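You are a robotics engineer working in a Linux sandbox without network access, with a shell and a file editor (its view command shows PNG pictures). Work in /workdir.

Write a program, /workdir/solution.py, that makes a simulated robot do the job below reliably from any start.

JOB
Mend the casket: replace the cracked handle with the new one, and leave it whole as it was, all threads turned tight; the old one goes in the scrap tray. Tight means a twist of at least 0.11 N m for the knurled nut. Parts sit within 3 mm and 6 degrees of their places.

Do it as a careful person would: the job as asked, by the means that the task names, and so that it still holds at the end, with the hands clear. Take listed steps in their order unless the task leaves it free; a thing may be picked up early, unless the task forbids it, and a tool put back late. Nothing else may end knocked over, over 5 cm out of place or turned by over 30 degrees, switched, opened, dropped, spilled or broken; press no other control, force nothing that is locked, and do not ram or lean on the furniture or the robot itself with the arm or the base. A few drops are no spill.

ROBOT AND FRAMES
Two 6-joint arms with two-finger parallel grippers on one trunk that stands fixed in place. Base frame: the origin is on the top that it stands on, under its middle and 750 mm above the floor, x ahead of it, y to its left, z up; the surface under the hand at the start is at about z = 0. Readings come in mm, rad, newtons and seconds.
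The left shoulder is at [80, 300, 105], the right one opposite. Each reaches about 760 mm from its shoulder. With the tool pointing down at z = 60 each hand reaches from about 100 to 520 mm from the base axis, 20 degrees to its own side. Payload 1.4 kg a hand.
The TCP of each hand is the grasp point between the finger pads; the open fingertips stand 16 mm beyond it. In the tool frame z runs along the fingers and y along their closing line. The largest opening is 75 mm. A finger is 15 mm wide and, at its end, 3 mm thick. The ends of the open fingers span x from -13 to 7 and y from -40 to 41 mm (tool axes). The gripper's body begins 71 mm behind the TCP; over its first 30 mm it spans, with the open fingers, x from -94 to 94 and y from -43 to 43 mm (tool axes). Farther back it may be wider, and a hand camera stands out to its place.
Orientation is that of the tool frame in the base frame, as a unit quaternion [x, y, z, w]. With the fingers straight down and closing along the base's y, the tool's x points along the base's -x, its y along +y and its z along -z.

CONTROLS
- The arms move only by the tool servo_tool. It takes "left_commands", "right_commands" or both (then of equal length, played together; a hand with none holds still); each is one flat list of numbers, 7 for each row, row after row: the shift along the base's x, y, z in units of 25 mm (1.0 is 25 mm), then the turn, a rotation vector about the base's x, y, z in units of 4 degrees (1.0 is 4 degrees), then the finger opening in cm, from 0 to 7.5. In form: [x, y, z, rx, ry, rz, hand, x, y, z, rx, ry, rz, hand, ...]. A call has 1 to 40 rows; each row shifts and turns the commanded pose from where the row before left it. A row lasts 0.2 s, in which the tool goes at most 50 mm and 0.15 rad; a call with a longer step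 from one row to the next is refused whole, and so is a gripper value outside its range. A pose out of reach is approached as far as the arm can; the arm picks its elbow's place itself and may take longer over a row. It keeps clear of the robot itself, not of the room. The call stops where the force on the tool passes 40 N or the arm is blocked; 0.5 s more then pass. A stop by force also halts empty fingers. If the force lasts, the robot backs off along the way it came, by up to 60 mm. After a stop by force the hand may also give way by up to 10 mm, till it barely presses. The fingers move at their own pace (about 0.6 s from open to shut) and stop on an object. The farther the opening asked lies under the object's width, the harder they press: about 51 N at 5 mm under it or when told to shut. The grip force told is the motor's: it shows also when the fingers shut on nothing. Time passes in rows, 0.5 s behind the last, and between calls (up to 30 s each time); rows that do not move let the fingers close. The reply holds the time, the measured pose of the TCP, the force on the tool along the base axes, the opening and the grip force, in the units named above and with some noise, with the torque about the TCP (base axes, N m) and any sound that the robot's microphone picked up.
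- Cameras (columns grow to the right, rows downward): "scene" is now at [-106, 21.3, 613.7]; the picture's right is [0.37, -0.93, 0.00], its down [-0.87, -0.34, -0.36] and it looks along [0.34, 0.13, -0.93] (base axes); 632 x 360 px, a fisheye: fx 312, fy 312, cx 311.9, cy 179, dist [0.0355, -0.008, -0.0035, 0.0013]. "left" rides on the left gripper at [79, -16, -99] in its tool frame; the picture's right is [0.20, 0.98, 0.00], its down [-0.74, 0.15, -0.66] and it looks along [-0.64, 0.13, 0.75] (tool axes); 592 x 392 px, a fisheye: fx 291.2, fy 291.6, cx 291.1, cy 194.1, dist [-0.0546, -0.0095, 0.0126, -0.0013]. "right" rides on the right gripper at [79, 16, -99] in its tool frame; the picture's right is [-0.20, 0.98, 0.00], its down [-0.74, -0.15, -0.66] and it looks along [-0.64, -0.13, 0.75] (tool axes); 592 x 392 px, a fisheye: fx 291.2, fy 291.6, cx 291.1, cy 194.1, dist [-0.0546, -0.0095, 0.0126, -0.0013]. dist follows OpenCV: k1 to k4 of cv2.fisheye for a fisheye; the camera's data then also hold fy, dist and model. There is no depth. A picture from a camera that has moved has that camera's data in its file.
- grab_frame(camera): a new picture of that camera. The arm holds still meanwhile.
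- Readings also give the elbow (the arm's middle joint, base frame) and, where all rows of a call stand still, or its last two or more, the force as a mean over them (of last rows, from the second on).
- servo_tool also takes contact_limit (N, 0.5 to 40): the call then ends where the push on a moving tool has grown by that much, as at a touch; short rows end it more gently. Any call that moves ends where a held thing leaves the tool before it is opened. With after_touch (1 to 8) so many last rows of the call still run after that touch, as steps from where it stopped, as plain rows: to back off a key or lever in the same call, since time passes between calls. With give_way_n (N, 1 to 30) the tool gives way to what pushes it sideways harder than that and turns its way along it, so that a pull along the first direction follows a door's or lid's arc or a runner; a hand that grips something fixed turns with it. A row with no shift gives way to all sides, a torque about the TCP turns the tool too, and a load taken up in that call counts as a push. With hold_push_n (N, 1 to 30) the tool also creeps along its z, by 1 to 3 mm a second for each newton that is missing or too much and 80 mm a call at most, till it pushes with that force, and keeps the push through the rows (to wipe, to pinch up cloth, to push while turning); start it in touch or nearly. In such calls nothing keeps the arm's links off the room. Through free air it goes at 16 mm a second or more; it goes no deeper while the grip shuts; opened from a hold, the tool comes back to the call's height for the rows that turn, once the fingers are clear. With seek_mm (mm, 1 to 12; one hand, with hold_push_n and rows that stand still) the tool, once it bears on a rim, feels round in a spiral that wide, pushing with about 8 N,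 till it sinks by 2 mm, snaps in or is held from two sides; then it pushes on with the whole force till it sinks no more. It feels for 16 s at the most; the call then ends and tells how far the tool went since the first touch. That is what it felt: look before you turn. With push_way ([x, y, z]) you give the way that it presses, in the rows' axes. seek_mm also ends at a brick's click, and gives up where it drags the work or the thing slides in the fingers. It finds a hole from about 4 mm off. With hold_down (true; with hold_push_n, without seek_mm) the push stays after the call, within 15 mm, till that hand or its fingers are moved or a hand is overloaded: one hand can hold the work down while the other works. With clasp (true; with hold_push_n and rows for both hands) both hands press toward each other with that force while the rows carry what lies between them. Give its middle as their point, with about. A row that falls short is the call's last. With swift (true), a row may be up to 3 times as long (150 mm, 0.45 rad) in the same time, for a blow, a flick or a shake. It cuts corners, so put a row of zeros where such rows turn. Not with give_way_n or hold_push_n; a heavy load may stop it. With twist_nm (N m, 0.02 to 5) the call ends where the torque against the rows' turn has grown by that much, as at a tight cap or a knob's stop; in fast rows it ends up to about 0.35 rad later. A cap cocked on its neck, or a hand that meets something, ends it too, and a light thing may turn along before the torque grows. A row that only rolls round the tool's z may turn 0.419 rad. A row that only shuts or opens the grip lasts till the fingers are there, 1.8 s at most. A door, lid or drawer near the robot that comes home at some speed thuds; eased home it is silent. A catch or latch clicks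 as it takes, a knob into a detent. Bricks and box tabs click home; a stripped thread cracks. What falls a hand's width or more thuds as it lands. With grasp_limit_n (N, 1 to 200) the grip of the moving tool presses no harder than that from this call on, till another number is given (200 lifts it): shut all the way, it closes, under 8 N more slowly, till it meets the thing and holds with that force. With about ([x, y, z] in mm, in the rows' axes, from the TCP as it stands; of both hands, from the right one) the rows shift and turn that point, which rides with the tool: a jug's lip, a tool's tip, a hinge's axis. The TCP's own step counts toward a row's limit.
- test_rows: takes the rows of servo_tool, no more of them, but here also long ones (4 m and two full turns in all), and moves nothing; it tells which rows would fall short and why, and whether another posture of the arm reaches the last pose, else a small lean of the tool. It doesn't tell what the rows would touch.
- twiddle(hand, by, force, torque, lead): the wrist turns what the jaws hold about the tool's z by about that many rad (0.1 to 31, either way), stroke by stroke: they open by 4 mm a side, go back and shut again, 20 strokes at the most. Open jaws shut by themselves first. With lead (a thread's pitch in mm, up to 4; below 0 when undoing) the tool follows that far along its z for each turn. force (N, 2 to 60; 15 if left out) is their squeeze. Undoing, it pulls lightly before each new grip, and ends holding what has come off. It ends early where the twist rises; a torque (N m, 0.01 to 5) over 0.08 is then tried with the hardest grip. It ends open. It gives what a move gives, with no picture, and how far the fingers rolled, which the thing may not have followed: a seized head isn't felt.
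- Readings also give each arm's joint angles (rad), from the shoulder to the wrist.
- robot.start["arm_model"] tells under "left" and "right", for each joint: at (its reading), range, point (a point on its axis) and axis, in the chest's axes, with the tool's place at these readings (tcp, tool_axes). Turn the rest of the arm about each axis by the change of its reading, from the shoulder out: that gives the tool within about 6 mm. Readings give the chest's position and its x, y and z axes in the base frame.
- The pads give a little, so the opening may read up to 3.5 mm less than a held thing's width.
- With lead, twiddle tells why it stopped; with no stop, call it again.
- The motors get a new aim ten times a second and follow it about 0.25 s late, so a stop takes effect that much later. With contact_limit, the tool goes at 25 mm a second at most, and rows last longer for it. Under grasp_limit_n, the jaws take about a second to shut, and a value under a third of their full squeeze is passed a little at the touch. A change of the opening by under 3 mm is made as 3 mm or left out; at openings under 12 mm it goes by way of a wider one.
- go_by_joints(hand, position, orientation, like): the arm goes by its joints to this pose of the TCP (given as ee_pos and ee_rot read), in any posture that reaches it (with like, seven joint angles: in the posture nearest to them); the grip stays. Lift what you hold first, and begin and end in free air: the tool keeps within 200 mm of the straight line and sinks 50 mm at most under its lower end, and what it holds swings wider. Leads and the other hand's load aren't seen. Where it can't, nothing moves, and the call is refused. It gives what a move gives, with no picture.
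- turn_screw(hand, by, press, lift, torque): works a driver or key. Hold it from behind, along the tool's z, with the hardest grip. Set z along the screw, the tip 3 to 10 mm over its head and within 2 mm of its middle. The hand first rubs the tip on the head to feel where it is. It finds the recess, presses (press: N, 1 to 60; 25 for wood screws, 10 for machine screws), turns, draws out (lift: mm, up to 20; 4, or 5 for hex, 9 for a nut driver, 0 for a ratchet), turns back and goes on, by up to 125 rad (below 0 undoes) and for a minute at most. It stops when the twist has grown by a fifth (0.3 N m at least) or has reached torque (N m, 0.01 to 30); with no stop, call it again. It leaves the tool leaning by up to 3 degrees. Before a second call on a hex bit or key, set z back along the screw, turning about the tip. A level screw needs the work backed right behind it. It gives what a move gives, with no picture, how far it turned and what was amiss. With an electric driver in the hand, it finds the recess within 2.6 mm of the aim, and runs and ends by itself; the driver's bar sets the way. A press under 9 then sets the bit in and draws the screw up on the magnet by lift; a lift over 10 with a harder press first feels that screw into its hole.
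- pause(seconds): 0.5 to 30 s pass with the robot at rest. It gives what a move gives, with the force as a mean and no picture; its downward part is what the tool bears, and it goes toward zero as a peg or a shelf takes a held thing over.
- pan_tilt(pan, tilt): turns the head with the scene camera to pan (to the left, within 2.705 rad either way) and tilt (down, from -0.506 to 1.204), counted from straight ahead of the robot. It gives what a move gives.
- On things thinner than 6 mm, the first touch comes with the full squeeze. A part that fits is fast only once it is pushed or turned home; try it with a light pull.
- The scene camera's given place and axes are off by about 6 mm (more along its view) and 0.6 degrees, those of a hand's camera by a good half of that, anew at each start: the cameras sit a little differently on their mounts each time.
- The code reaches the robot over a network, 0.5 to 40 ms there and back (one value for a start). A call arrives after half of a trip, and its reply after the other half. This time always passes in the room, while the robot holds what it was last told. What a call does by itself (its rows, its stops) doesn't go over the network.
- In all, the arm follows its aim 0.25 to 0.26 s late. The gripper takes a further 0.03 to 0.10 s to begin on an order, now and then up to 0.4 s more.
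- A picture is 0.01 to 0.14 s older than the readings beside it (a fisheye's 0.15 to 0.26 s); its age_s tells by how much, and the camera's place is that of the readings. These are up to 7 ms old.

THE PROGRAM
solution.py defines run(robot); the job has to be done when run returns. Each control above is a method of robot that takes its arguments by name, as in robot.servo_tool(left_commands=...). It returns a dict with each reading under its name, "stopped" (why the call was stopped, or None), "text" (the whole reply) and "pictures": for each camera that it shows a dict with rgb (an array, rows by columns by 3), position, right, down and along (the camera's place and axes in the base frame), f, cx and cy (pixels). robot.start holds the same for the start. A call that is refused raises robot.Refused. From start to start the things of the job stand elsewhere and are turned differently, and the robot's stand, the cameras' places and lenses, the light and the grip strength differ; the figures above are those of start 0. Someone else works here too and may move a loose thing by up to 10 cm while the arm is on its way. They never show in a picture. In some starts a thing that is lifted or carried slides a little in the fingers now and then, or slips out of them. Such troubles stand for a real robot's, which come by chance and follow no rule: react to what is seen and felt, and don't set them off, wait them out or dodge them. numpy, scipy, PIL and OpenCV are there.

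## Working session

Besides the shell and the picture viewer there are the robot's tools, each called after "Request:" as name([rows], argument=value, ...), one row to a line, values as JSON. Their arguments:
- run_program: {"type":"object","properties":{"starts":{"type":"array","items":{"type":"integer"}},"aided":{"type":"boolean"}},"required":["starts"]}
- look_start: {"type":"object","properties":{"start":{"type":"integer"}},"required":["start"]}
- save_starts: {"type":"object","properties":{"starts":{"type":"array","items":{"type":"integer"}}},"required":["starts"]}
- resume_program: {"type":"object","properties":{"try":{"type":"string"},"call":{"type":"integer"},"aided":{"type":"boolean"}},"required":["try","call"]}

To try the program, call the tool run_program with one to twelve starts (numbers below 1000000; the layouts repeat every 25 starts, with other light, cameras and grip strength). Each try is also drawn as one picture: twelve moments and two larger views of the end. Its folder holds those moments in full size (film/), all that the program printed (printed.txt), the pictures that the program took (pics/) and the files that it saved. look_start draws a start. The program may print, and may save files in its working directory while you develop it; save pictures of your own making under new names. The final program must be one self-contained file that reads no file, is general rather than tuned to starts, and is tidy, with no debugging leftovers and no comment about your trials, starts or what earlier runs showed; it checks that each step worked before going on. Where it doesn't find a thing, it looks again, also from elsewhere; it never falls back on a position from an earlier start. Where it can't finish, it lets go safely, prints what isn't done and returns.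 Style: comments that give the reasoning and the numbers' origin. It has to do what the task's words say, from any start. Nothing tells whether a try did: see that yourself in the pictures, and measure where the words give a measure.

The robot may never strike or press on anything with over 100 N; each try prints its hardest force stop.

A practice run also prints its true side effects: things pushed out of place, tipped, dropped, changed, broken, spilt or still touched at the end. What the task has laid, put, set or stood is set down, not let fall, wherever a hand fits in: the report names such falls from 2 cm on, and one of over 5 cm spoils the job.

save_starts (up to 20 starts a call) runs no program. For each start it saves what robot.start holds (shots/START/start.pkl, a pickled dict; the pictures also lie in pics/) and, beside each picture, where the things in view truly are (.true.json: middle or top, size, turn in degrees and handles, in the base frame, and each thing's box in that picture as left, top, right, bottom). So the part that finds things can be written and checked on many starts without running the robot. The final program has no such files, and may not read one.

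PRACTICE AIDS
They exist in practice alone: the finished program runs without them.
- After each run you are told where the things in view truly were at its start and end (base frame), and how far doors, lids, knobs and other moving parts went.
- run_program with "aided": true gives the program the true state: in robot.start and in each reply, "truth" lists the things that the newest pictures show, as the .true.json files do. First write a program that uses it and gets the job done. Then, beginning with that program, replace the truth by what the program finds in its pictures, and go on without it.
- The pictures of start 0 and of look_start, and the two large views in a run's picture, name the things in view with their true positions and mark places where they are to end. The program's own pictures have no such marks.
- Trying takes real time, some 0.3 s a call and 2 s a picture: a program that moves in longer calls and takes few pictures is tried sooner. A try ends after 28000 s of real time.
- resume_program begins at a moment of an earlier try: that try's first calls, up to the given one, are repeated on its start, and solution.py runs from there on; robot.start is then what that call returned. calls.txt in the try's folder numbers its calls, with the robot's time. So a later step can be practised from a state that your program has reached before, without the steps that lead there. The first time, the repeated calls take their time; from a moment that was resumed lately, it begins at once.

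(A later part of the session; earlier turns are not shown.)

Request:
run_program(starts=[462,463,464,465,466,467,468,469,470,471,472,473])

```text
start 462: the program ran to its end; ended at 1184 s after 820 calls; force stops 0; side effects: none; picture: runs/039_start462/film.png
truly, at the start (base frame, mm): green casket middle [330.0, 68.0, 42.0], turned -93.0 degrees; new handle middle [171.0, 141.0, 18.0], turned -125.0 degrees; handle collar middle [337.0, 148.0, 71.0], turned -93.0 degrees; knurled nut middle [337.0, 148.0, 81.0], turned -93.0 degrees; knurled nut middle [327.0, -12.0, 81.0], turned -93.0 degrees; cracked handle middle [332.0, 68.0, 79.0], turned -93.0 degrees; scrap tray top [245.0, 317.0, 4.0], turned -90.0 degrees; corner guard middle [352.0, -238.0, 21.0], turned 180.0 degrees; leather rosette middle [417.0, -205.0, 27.0], turned -90.0 degrees; peg board middle [357.0, -205.0, 15.0], turned -90.0 degrees; red box bag middle [395.0, -430.0, 56.0], turned -90.0 degrees; corner guard middle [292.0, -238.0, 21.0], turned 180.0 degrees; corner guard middle [352.0, -172.0, 21.0], turned 90.0 degrees; scrap tray middle [245.0, 317.0, 13.0], turned -90.0 degrees; corner guard middle [292.0, -172.0, 21.0], turned 90.0 degrees; beeswax stick middle [370.0, 470.0, 28.0], turned -82.0 degrees
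truly, at the end (base frame, mm): green casket middle [331.0, 69.0, 42.0], turned -95.0 degrees; new handle middle [332.0, 68.0, 79.0], turned -95.0 degrees; handle collar middle [339.0, 147.0, 71.0], turned -97.0 degrees; handle collar middle [326.0, -11.0, 71.0], turned -92.0 degrees; knurled nut middle [339.0, 148.0, 81.0], turned -132.0 degrees; knurled nut middle [325.0, -11.0, 81.0], turned -147.0 degrees; cracked handle middle [243.0, 318.0, 22.0], turned 1.0 degrees; scrap tray top [245.0, 317.0, 4.0], turned -90.0 degrees; red box bag middle [395.0, -430.0, 56.0], turned -90.0 degrees; black spindle nut middle [290.0, 460.0, 8.0], turned -90.0 degrees; beeswax stick middle [370.0, 470.0, 28.0], turned -82.0 degrees; scrap tray middle [245.0, 317.0, 13.0], turned -90.0 degrees; felt buff middle [310.0, 540.0, 9.0], turned -90.0 degrees; corner guard middle [292.0, -238.0, 21.0], turned 180.0 degrees; corner guard middle [352.0, -238.0, 21.0], turned 180.0 degrees; orange guide nut middle [390.0, 545.0, 8.0], turned -90.0 degrees
The casket is mended.

start 463: the program ran to its end; ended at 960 s after 646 calls; force stops 0; side effects: none; picture: runs/039_start463/film.png
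truly, at the start (base frame, mm): green casket middle [168.0, 87.0, 42.0], turned -111.0 degrees; new handle middle [358.0, 117.0, 18.0], turned -82.0 degrees; handle collar middle [142.0, 12.0, 71.0], turned -111.0 degrees; knurled nut middle [198.0, 162.0, 81.0], turned -111.0 degrees; knurled nut middle [142.0, 12.0, 81.0], turned -111.0 degrees; cracked handle middle [170.0, 87.0, 79.0], turned -111.0 degrees; scrap tray top [245.0, 317.0, 4.0], turned -90.0 degrees; corner guard middle [352.0, -238.0, 21.0], turned 180.0 degrees; leather rosette middle [417.0, -205.0, 27.0], turned -90.0 degrees; peg board middle [357.0, -205.0, 15.0], turned -90.0 degrees; red box bag middle [395.0, -430.0, 56.0], turned -90.0 degrees; corner guard middle [292.0, -238.0, 21.0], turned 180.0 degrees; corner guard middle [352.0, -172.0, 21.0], turned 90.0 degrees; scrap tray middle [245.0, 317.0, 13.0], turned -90.0 degrees; corner guard middle [292.0, -172.0, 21.0], turned 90.0 degrees; beeswax stick middle [370.0, 470.0, 28.0], turned -82.0 degrees
truly, at the end (base frame, mm): green casket middle [170.0, 87.0, 42.0], turned -111.0 degrees; new handle middle [170.0, 86.0, 79.0], turned -111.0 degrees; handle collar middle [200.0, 161.0, 71.0], turned -114.0 degrees; handle collar middle [142.0, 13.0, 71.0], turned -112.0 degrees; knurled nut middle [200.0, 161.0, 81.0], turned -151.0 degrees; knurled nut middle [143.0, 12.0, 81.0], turned -175.0 degrees; cracked handle middle [239.0, 319.0, 22.0], turned 0.0 degrees; scrap tray top [245.0, 317.0, 4.0], turned -90.0 degrees; red box bag middle [395.0, -430.0, 56.0], turned -90.0 degrees; black spindle nut middle [290.0, 460.0, 8.0], turned -90.0 degrees; beeswax stick middle [370.0, 470.0, 28.0], turned -82.0 degrees; scrap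 tray middle [245.0, 317.0, 13.0], turned -90.0 degrees; felt buff middle [310.0, 540.0, 9.0], turned -90.0 degrees; corner guard middle [292.0, -238.0, 21.0], turned 180.0 degrees; corner guard middle [352.0, -238.0, 21.0], turned 180.0 degrees; orange guide nut middle [390.0, 545.0, 8.0], turned -90.0 degrees
The casket is mended.

start 464: the program ran to its end; ended at 898 s after 618 calls; force stops 0; side effects: none; picture: runs/039_start464/film.png
truly, at the start (base frame, mm): green casket middle [360.0, 110.0, 42.0], turned -118.0 degrees; new handle middle [330.0, -89.0, 18.0], turned 169.0 degrees; handle collar middle [399.0, 180.0, 71.0], turned -118.0 degrees; knurled nut middle [399.0, 180.0, 81.0], turned -118.0 degrees; knurled nut middle [323.0, 39.0, 81.0], turned -118.0 degrees; cracked handle middle [361.0, 109.0, 79.0], turned -118.0 degrees; scrap tray top [245.0, 317.0, 4.0], turned -90.0 degrees; corner guard middle [352.0, -238.0, 21.0], turned 180.0 degrees; leather rosette middle [417.0, -205.0, 27.0], turned -90.0 degrees; peg board middle [357.0, -205.0, 15.0], turned -90.0 degrees; corner guard middle [292.0, -238.0, 21.0], turned 180.0 degrees; red box bag middle [395.0, -430.0, 56.0], turned -90.0 degrees; corner guard middle [352.0, -172.0, 21.0], turned 90.0 degrees; scrap tray middle [245.0, 317.0, 13.0], turned -90.0 degrees; corner guard middle [292.0, -172.0, 21.0], turned 90.0 degrees; beeswax stick middle [370.0, 470.0, 28.0], turned -82.0 degrees
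truly, at the end (base frame, mm): green casket middle [361.0, 109.0, 42.0], turned -119.0 degrees; new handle middle [363.0, 109.0, 79.0], turned -119.0 degrees; handle collar middle [401.0, 179.0, 71.0], turned -119.0 degrees; handle collar middle [323.0, 38.0, 71.0], turned -124.0 degrees; knurled nut middle [401.0, 179.0, 81.0], turned -152.0 degrees; knurled nut middle [324.0, 39.0, 81.0], turned -163.0 degrees; cracked handle middle [244.0, 318.0, 22.0], turned -180.0 degrees; scrap tray top [245.0, 317.0, 4.0], turned -90.0 degrees; red box bag middle [395.0, -430.0, 56.0], turned -90.0 degrees; black spindle nut middle [290.0, 460.0, 8.0], turned -90.0 degrees; beeswax stick middle [370.0, 470.0, 28.0], turned -82.0 degrees; scrap tray middle [245.0, 317.0, 13.0], turned -90.0 degrees; felt buff middle [310.0, 540.0, 9.0], turned -90.0 degrees; corner guard middle [292.0, -238.0, 21.0], turned 180.0 degrees; corner guard middle [352.0, -238.0, 21.0], turned 180.0 degrees; orange guide nut middle [390.0, 545.0, 8.0], turned -90.0 degrees
The casket is mended.

start 465: the program ran to its end; ended at 972 s after 662 calls; force stops 0; side effects: none; picture: runs/039_start465/film.png
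truly, at the start (base frame, mm): green casket middle [375.0, 125.0, 42.0], turned -117.0 degrees; new handle middle [243.0, -45.0, 18.0], turned 7.0 degrees; handle collar middle [412.0, 196.0, 71.0], turned -117.0 degrees; handle collar middle [340.0, 53.0, 71.0], turned -117.0 degrees; knurled nut middle [412.0, 196.0, 81.0], turned -117.0 degrees; knurled nut middle [340.0, 53.0, 81.0], turned -117.0 degrees; cracked handle middle [376.0, 125.0, 79.0], turned -117.0 degrees; scrap tray top [245.0, 317.0, 4.0], turned -90.0 degrees; corner guard middle [352.0, -238.0, 21.0], turned 180.0 degrees; leather rosette middle [417.0, -205.0, 27.0], turned -90.0 degrees; red box bag middle [395.0, -430.0, 56.0], turned -90.0 degrees; peg board middle [357.0, -205.0, 15.0], turned -90.0 degrees; corner guard middle [292.0, -238.0, 21.0], turned 180.0 degrees; corner guard middle [352.0, -172.0, 21.0], turned 90.0 degrees; scrap tray middle [245.0, 317.0, 13.0], turned -90.0 degrees; corner guard middle [292.0, -172.0, 21.0], turned 90.0 degrees
truly, at the end (base frame, mm): green casket middle [374.0, 125.0, 42.0], turned -118.0 degrees; new handle middle [375.0, 126.0, 79.0], turned 62.0 degrees; handle collar middle [412.0, 196.0, 71.0], turned -115.0 degrees; handle collar middle [337.0, 55.0, 71.0], turned -117.0 degrees; knurled nut middle [412.0, 195.0, 81.0], turned -157.0 degrees; knurled nut middle [338.0, 54.0, 81.0], turned -172.0 degrees; cracked handle middle [242.0, 317.0, 22.0], turned 179.0 degrees; scrap tray top [245.0, 317.0, 4.0], turned -90.0 degrees; red box bag middle [395.0, -430.0, 56.0], turned -90.0 degrees; black spindle nut middle [290.0, 460.0, 8.0], turned -90.0 degrees; beeswax stick middle [370.0, 470.0, 28.0], turned -82.0 degrees; scrap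 tray middle [245.0, 317.0, 13.0], turned -90.0 degrees; felt buff middle [310.0, 540.0, 9.0], turned -90.0 degrees; corner guard middle [292.0, -238.0, 21.0], turned 180.0 degrees; corner guard middle [352.0, -238.0, 21.0], turned 180.0 degrees; orange guide nut middle [390.0, 545.0, 8.0], turned -90.0 degrees
The casket is mended.

start 466: the program ran to its end; ended at 1040 s after 737 calls; force stops 0; side effects: none; picture: runs/039_start466/film.png
truly, at the start (base frame, mm): green casket middle [373.0, 259.0, 42.0], turned -106.0 degrees; new handle middle [208.0, 19.0, 18.0], turned 19.0 degrees; handle collar middle [396.0, 336.0, 71.0], turned -106.0 degrees; handle collar middle [353.0, 182.0, 71.0], turned -106.0 degrees; knurled nut middle [396.0, 336.0, 81.0], turned -106.0 degrees; knurled nut middle [353.0, 182.0, 81.0], turned -106.0 degrees; cracked handle middle [375.0, 259.0, 79.0], turned -106.0 degrees; scrap tray top [200.0, 207.0, 4.0], turned -169.0 degrees; red box bag middle [395.0, -330.0, 56.0], turned -90.0 degrees; corner guard middle [352.0, -138.0, 21.0], turned 180.0 degrees; leaflet middle [592.0, 202.0, 133.0], turned -92.0 degrees; corner guard middle [292.0, -138.0, 21.0], turned 180.0 degrees; leather rosette middle [417.0, -105.0, 27.0], turned -90.0 degrees; peg board middle [357.0, -105.0, 15.0], turned -90.0 degrees; leaflet middle [639.0, -330.0, 133.0], turned -90.0 degrees; scrap tray middle [200.0, 207.0, 13.0], turned -169.0 degrees
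truly, at the end (base frame, mm): green casket middle [373.0, 259.0, 42.0], turned -106.0 degrees; new handle middle [375.0, 260.0, 79.0], turned 74.0 degrees; handle collar middle [396.0, 337.0, 71.0], turned -104.0 degrees; handle collar middle [353.0, 183.0, 71.0], turned -106.0 degrees; knurled nut middle [397.0, 336.0, 81.0], turned -165.0 degrees; knurled nut middle [353.0, 182.0, 81.0], turned -149.0 degrees; cracked handle middle [201.0, 207.0, 22.0], turned -78.0 degrees; scrap tray top [200.0, 207.0, 4.0], turned -169.0 degrees; red box bag middle [395.0, -330.0, 56.0], turned -90.0 degrees; black spindle nut middle [290.0, 560.0, 8.0], turned -90.0 degrees; beeswax stick middle [370.0, 570.0, 28.0], turned -82.0 degrees; scrap tray middle [200.0, 207.0, 13.0], turned -169.0 degrees; felt buff middle [310.0, 640.0, 9.0], turned -90.0 degrees; corner guard middle [292.0, -138.0, 21.0], turned 180.0 degrees; steel collar middle [145.0, 590.0, 5.0], turned -90.0 degrees; orange guide nut middle [390.0, 645.0, 8.0], turned -90.0 degrees
The casket is mended.

start 467: the program ran to its end; ended at 887 s after 614 calls; force stops 0; side effects: none; picture: runs/039_start467/film.png
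truly, at the start (base frame, mm): green casket middle [226.0, 90.0, 42.0], turned -73.0 degrees; new handle middle [363.0, 16.0, 18.0], turned -99.0 degrees; knurled nut middle [203.0, 166.0, 81.0], turned -73.0 degrees; knurled nut middle [251.0, 14.0, 81.0], turned -73.0 degrees; cracked handle middle [227.0, 90.0, 79.0], turned -73.0 degrees; scrap tray top [245.0, 317.0, 4.0], turned -90.0 degrees; corner guard middle [352.0, -238.0, 21.0], turned 180.0 degrees; leather rosette middle [417.0, -205.0, 27.0], turned -90.0 degrees; peg board middle [357.0, -205.0, 15.0], turned -90.0 degrees; red box bag middle [395.0, -430.0, 56.0], turned -90.0 degrees; corner guard middle [292.0, -238.0, 21.0], turned 180.0 degrees; corner guard middle [352.0, -172.0, 21.0], turned 90.0 degrees; scrap tray middle [245.0, 317.0, 13.0], turned -90.0 degrees; corner guard middle [292.0, -172.0, 21.0], turned 90.0 degrees; beeswax stick middle [370.0, 470.0, 28.0], turned -82.0 degrees; black spindle nut middle [290.0, 460.0, 8.0], turned -90.0 degrees
truly, at the end (base frame, mm): green casket middle [226.0, 90.0, 42.0], turned -72.0 degrees; new handle middle [227.0, 91.0, 79.0], turned -72.0 degrees; handle collar middle [251.0, 15.0, 71.0], turned -73.0 degrees; knurled nut middle [203.0, 166.0, 81.0], turned -109.0 degrees; knurled nut middle [252.0, 14.0, 81.0], turned -113.0 degrees; cracked handle middle [241.0, 318.0, 22.0], turned 1.0 degrees; scrap tray top [245.0, 317.0, 4.0], turned -90.0 degrees; red box bag middle [395.0, -430.0, 56.0], turned -90.0 degrees; black spindle nut middle [290.0, 460.0, 8.0], turned -90.0 degrees; beeswax stick middle [370.0, 470.0, 28.0], turned -82.0 degrees; scrap tray middle [245.0, 317.0, 13.0], turned -90.0 degrees; felt buff middle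 [310.0, 540.0, 9.0], turned -90.0 degrees; corner guard middle [292.0, -238.0, 21.0], turned 180.0 degrees; orange guide nut middle [390.0, 545.0, 8.0], turned -90.0 degrees; corner guard middle [352.0, -238.0, 21.0], turned 180.0 degrees; steel collar middle [135.0, 560.0, 5.0], turned -90.0 degrees
The casket is mended.

start 468: the program ran to its end; ended at 927 s after 622 calls; force stops 0; side effects: none; picture: runs/039_start468/film.png
truly, at the start (base frame, mm): green casket middle [376.0, 132.0, 42.0], turned -119.0 degrees; new handle middle [311.0, -73.0, 18.0], turned -174.0 degrees; handle collar middle [416.0, 201.0, 71.0], turned -119.0 degrees; handle collar middle [338.0, 61.0, 71.0], turned -119.0 degrees; knurled nut middle [416.0, 201.0, 81.0], turned -119.0 degrees; knurled nut middle [338.0, 61.0, 81.0], turned -119.0 degrees; cracked handle middle [377.0, 131.0, 79.0], turned -119.0 degrees; scrap tray top [245.0, 317.0, 4.0], turned -90.0 degrees; corner guard middle [352.0, -238.0, 21.0], turned 180.0 degrees; leather rosette middle [417.0, -205.0, 27.0], turned -90.0 degrees; peg board middle [357.0, -205.0, 15.0], turned -90.0 degrees; red box bag middle [395.0, -430.0, 56.0], turned -90.0 degrees; corner guard middle [292.0, -238.0, 21.0], turned 180.0 degrees; corner guard middle [352.0, -172.0, 21.0], turned 90.0 degrees; scrap tray middle [245.0, 317.0, 13.0], turned -90.0 degrees; corner guard middle [292.0, -172.0, 21.0], turned 90.0 degrees
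truly, at the end (base frame, mm): green casket middle [376.0, 131.0, 42.0], turned -118.0 degrees; new handle middle [378.0, 131.0, 79.0], turned -118.0 degrees; handle collar middle [415.0, 200.0, 71.0], turned -122.0 degrees; handle collar middle [339.0, 60.0, 71.0], turned -119.0 degrees; knurled nut middle [415.0, 201.0, 81.0], turned -158.0 degrees; knurled nut middle [339.0, 60.0, 81.0], turned -168.0 degrees; cracked handle middle [243.0, 318.0, 22.0], turned -179.0 degrees; scrap tray top [245.0, 317.0, 4.0], turned -90.0 degrees; red box bag middle [395.0, -430.0, 56.0], turned -90.0 degrees; black spindle nut middle [290.0, 460.0, 8.0], turned -90.0 degrees; beeswax stick middle [370.0, 470.0, 28.0], turned -82.0 degrees; scrap tray middle [245.0, 317.0, 13.0], turned -90.0 degrees; felt buff middle [310.0, 540.0, 9.0], turned -90.0 degrees; corner guard middle [292.0, -238.0, 21.0], turned 180.0 degrees; corner guard middle [352.0, -238.0, 21.0], turned 180.0 degrees; orange guide nut middle [390.0, 545.0, 8.0], turned -90.0 degrees
The casket is mended.

start 469: the program ran to its end; ended at 942 s after 667 calls; force stops 0; side effects: none; picture: runs/039_start469/film.png
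truly, at the start (base frame, mm): green casket middle [194.0, 108.0, 42.0], turned -78.0 degrees; new handle middle [382.0, -39.0, 18.0], turned -64.0 degrees; knurled nut middle [179.0, 187.0, 81.0], turned -78.0 degrees; knurled nut middle [212.0, 30.0, 81.0], turned -78.0 degrees; cracked handle middle [196.0, 108.0, 79.0], turned -78.0 degrees; scrap tray top [245.0, 317.0, 4.0], turned -90.0 degrees; corner guard middle [352.0, -238.0, 21.0], turned 180.0 degrees; leather rosette middle [417.0, -205.0, 27.0], turned -90.0 degrees; peg board middle [357.0, -205.0, 15.0], turned -90.0 degrees; red box bag middle [395.0, -430.0, 56.0], turned -90.0 degrees; corner guard middle [292.0, -238.0, 21.0], turned 180.0 degrees; corner guard middle [352.0, -172.0, 21.0], turned 90.0 degrees; scrap tray middle [245.0, 317.0, 13.0], turned -90.0 degrees; corner guard middle [292.0, -172.0, 21.0], turned 90.0 degrees; beeswax stick middle [370.0, 470.0, 28.0], turned -82.0 degrees; black spindle nut middle [290.0, 460.0, 8.0], turned -90.0 degrees
truly, at the end (base frame, mm): green casket middle [194.0, 108.0, 42.0], turned -78.0 degrees; new handle middle [195.0, 108.0, 79.0], turned -77.0 degrees; handle collar middle [212.0, 31.0, 71.0], turned -77.0 degrees; knurled nut middle [178.0, 187.0, 81.0], turned -117.0 degrees; knurled nut middle [212.0, 30.0, 81.0], turned -125.0 degrees; cracked handle middle [241.0, 317.0, 22.0], turned 0.0 degrees; scrap tray top [245.0, 317.0, 4.0], turned -90.0 degrees; red box bag middle [395.0, -430.0, 56.0], turned -90.0 degrees; black spindle nut middle [290.0, 460.0, 8.0], turned -90.0 degrees; beeswax stick middle [370.0, 470.0, 28.0], turned -82.0 degrees; brass spacer middle [215.0, 465.0, 6.0], turned -90.0 degrees; scrap tray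 middle [245.0, 317.0, 13.0], turned -90.0 degrees; felt buff middle [310.0, 540.0, 9.0], turned -90.0 degrees; corner guard middle [292.0, -238.0, 21.0], turned 180.0 degrees; corner guard middle [352.0, -238.0, 21.0], turned 180.0 degrees; orange guide nut middle [390.0, 545.0, 8.0], turned -90.0 degrees
The casket is mended.

start 470: the program ran to its end; ended at 1000 s after 676 calls; force stops 0; side effects: none; picture: runs/039_start470/film.png
truly, at the start (base frame, mm): green casket middle [231.0, 79.0, 42.0], turned -88.0 degrees; new handle middle [367.0, -116.0, 18.0], turned -13.0 degrees; knurled nut middle [229.0, 159.0, 81.0], turned -88.0 degrees; knurled nut middle [235.0, -1.0, 81.0], turned -88.0 degrees; cracked handle middle [232.0, 79.0, 79.0], turned -88.0 degrees; scrap tray top [245.0, 267.0, 4.0], turned -90.0 degrees; leather rosette middle [417.0, -255.0, 27.0], turned -90.0 degrees; corner guard middle [352.0, -288.0, 21.0], turned 180.0 degrees; peg board middle [357.0, -255.0, 15.0], turned -90.0 degrees; corner guard middle [352.0, -222.0, 21.0], turned 90.0 degrees; corner guard middle [292.0, -288.0, 21.0], turned 180.0 degrees; beeswax stick middle [370.0, 420.0, 28.0], turned -82.0 degrees; corner guard middle [292.0, -222.0, 21.0], turned 90.0 degrees; scrap tray middle [245.0, 267.0, 13.0], turned -90.0 degrees; black spindle nut middle [290.0, 410.0, 8.0], turned -90.0 degrees; red box bag middle [395.0, -480.0, 56.0], turned -90.0 degrees
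truly, at the end (base frame, mm): green casket middle [230.0, 79.0, 42.0], turned -87.0 degrees; new handle middle [232.0, 80.0, 79.0], turned -87.0 degrees; handle collar middle [235.0, 0.0, 71.0], turned -87.0 degrees; knurled nut middle [228.0, 159.0, 81.0], turned -130.0 degrees; knurled nut middle [236.0, -1.0, 81.0], turned -140.0 degrees; cracked handle middle [249.0, 269.0, 22.0], turned 1.0 degrees; scrap tray top [245.0, 267.0, 4.0], turned -90.0 degrees; black spindle nut middle [290.0, 410.0, 8.0], turned -90.0 degrees; beeswax stick middle [370.0, 420.0, 28.0], turned -82.0 degrees; red box bag middle [395.0, -480.0, 56.0], turned -90.0 degrees; corner guard middle [292.0, -288.0, 21.0], turned 180.0 degrees; brass spacer middle [215.0, 415.0, 6.0], turned -90.0 degrees; felt buff middle [310.0, 490.0, 9.0], turned -90.0 degrees; corner guard middle [352.0, -288.0, 21.0], turned 180.0 degrees; grooved burnisher middle [220.0, 495.0, 16.0], turned -90.0 degrees; orange guide nut middle [390.0, 495.0, 8.0], turned -90.0 degrees
The casket is mended.

start 471: the program ran to its end; ended at 948 s after 659 calls; force stops 0; side effects: none; picture: runs/039_start471/film.png
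truly, at the start (base frame, mm): green casket middle [353.0, 72.0, 42.0], turned -90.0 degrees; new handle middle [295.0, -134.0, 18.0], turned 10.0 degrees; handle collar middle [355.0, 152.0, 71.0], turned -90.0 degrees; knurled nut middle [355.0, 152.0, 81.0], turned -90.0 degrees; knurled nut middle [355.0, -8.0, 81.0], turned -90.0 degrees; cracked handle middle [355.0, 72.0, 79.0], turned -90.0 degrees; scrap tray top [245.0, 267.0, 4.0], turned -90.0 degrees; leather rosette middle [417.0, -255.0, 27.0], turned -90.0 degrees; corner guard middle [352.0, -288.0, 21.0], turned 180.0 degrees; peg board middle [357.0, -255.0, 15.0], turned -90.0 degrees; corner guard middle [352.0, -222.0, 21.0], turned 90.0 degrees; corner guard middle [292.0, -288.0, 21.0], turned 180.0 degrees; beeswax stick middle [370.0, 420.0, 28.0], turned -82.0 degrees; corner guard middle [292.0, -222.0, 21.0], turned 90.0 degrees; scrap tray middle [245.0, 267.0, 13.0], turned -90.0 degrees; black spindle nut middle [290.0, 410.0, 8.0], turned -90.0 degrees
truly, at the end (base frame, mm): green casket middle [354.0, 71.0, 42.0], turned -91.0 degrees; new handle middle [355.0, 70.0, 79.0], turned -90.0 degrees; handle collar middle [356.0, 150.0, 71.0], turned -89.0 degrees; handle collar middle [355.0, -10.0, 71.0], turned -88.0 degrees; knurled nut middle [356.0, 151.0, 81.0], turned -127.0 degrees; knurled nut middle [354.0, -9.0, 81.0], turned -118.0 degrees; cracked handle middle [243.0, 268.0, 22.0], turned 1.0 degrees; scrap tray top [245.0, 267.0, 4.0], turned -90.0 degrees; black spindle nut middle [290.0, 410.0, 8.0], turned -90.0 degrees; beeswax stick middle [370.0, 420.0, 28.0], turned -82.0 degrees; red box bag middle [395.0, -480.0, 56.0], turned -90.0 degrees; brass spacer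 middle [215.0, 415.0, 6.0], turned -90.0 degrees; felt buff middle [310.0, 490.0, 9.0], turned -90.0 degrees; corner guard middle [292.0, -288.0, 21.0], turned 180.0 degrees; grooved burnisher middle [220.0, 495.0, 16.0], turned -90.0 degrees; corner guard middle [352.0, -288.0, 21.0], turned 180.0 degrees
The casket is mended.

start 472: the program ran to its end; ended at 1085 s after 739 calls; force stops 0; side effects: none; picture: runs/039_start472/film.png
truly, at the start (base frame, mm): green casket middle [323.0, 122.0, 42.0], turned -97.0 degrees; new handle middle [258.0, -90.0, 18.0], turned 2.0 degrees; handle collar middle [334.0, 201.0, 71.0], turned -97.0 degrees; knurled nut middle [334.0, 201.0, 81.0], turned -97.0 degrees; knurled nut middle [315.0, 42.0, 81.0], turned -97.0 degrees; cracked handle middle [324.0, 122.0, 79.0], turned -97.0 degrees; scrap tray top [245.0, 317.0, 4.0], turned -90.0 degrees; corner guard middle [352.0, -238.0, 21.0], turned 180.0 degrees; leather rosette middle [417.0, -205.0, 27.0], turned -90.0 degrees; peg board middle [357.0, -205.0, 15.0], turned -90.0 degrees; red box bag middle [395.0, -430.0, 56.0], turned -90.0 degrees; corner guard middle [292.0, -238.0, 21.0], turned 180.0 degrees; corner guard middle [352.0, -172.0, 21.0], turned 90.0 degrees; scrap tray middle [245.0, 317.0, 13.0], turned -90.0 degrees; corner guard middle [292.0, -172.0, 21.0], turned 90.0 degrees; beeswax stick middle [370.0, 470.0, 28.0], turned -82.0 degrees
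truly, at the end (base frame, mm): green casket middle [325.0, 120.0, 42.0], turned -98.0 degrees; new handle middle [326.0, 119.0, 79.0], turned -98.0 degrees; handle collar middle [338.0, 199.0, 71.0], turned -97.0 degrees; handle collar middle [316.0, 40.0, 71.0], turned -100.0 degrees; knurled nut middle [338.0, 199.0, 81.0], turned -133.0 degrees; knurled nut middle [316.0, 40.0, 81.0], turned -134.0 degrees; cracked handle middle [243.0, 317.0, 22.0], turned -180.0 degrees; scrap tray top [245.0, 317.0, 4.0], turned -90.0 degrees; red box bag middle [395.0, -430.0, 56.0], turned -90.0 degrees; black spindle nut middle [290.0, 460.0, 8.0], turned -90.0 degrees; beeswax stick middle [370.0, 470.0, 28.0], turned -82.0 degrees; scrap tray middle [245.0, 317.0, 13.0], turned -90.0 degrees; felt buff middle [310.0, 540.0, 9.0], turned -90.0 degrees; corner guard middle [292.0, -238.0, 21.0], turned 180.0 degrees; corner guard middle [352.0, -238.0, 21.0], turned 180.0 degrees; orange guide nut middle [390.0, 545.0, 8.0], turned -90.0 degrees
The casket is mended.

start 473: the program ran to its end; ended at 905 s after 646 calls; force stops 0; side effects: none; picture: runs/039_start473/film.png
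truly, at the start (base frame, mm): green casket middle [326.0, 136.0, 42.0], turned -113.0 degrees; new handle middle [210.0, -65.0, 18.0], turned 170.0 degrees; handle collar middle [359.0, 209.0, 71.0], turned -113.0 degrees; handle collar middle [297.0, 62.0, 71.0], turned -113.0 degrees; knurled nut middle [359.0, 209.0, 81.0], turned -113.0 degrees; knurled nut middle [297.0, 62.0, 81.0], turned -113.0 degrees; cracked handle middle [328.0, 135.0, 79.0], turned -113.0 degrees; scrap tray top [158.0, 107.0, 4.0], turned 0.0 degrees; leather rosette middle [367.0, -255.0, 27.0], turned -90.0 degrees; corner guard middle [302.0, -288.0, 21.0], turned 180.0 degrees; peg board middle [307.0, -255.0, 15.0], turned -90.0 degrees; corner guard middle [302.0, -222.0, 21.0], turned 90.0 degrees; beeswax stick middle [320.0, 420.0, 28.0], turned -82.0 degrees; corner guard middle [242.0, -288.0, 21.0], turned 180.0 degrees; corner guard middle [242.0, -222.0, 21.0], turned 90.0 degrees; red box bag middle [345.0, -480.0, 56.0], turned -90.0 degrees
truly, at the end (base frame, mm): green casket middle [323.0, 137.0, 42.0], turned -113.0 degrees; new handle middle [325.0, 136.0, 79.0], turned -113.0 degrees; handle collar middle [356.0, 210.0, 71.0], turned -114.0 degrees; handle collar middle [294.0, 63.0, 71.0], turned -115.0 degrees; knurled nut middle [356.0, 210.0, 81.0], turned -150.0 degrees; knurled nut middle [293.0, 63.0, 81.0], turned -145.0 degrees; cracked handle middle [156.0, 109.0, 22.0], turned 90.0 degrees; scrap tray top [158.0, 107.0, 4.0], turned 0.0 degrees; red box bag middle [345.0, -480.0, 56.0], turned -90.0 degrees; beeswax stick middle [320.0, 420.0, 28.0], turned -82.0 degrees; black spindle nut middle [240.0, 410.0, 8.0], turned -90.0 degrees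; felt buff middle [260.0, 490.0, 9.0], turned -90.0 degrees; corner guard middle [302.0, -288.0, 21.0], turned 180.0 degrees; corner guard middle [242.0, -288.0, 21.0], turned 180.0 degrees; orange guide nut middle [340.0, 495.0, 8.0], turned -90.0 degrees; leather rosette middle [367.0, -255.0, 27.0], turned -90.0 degrees
The casket is mended.
```

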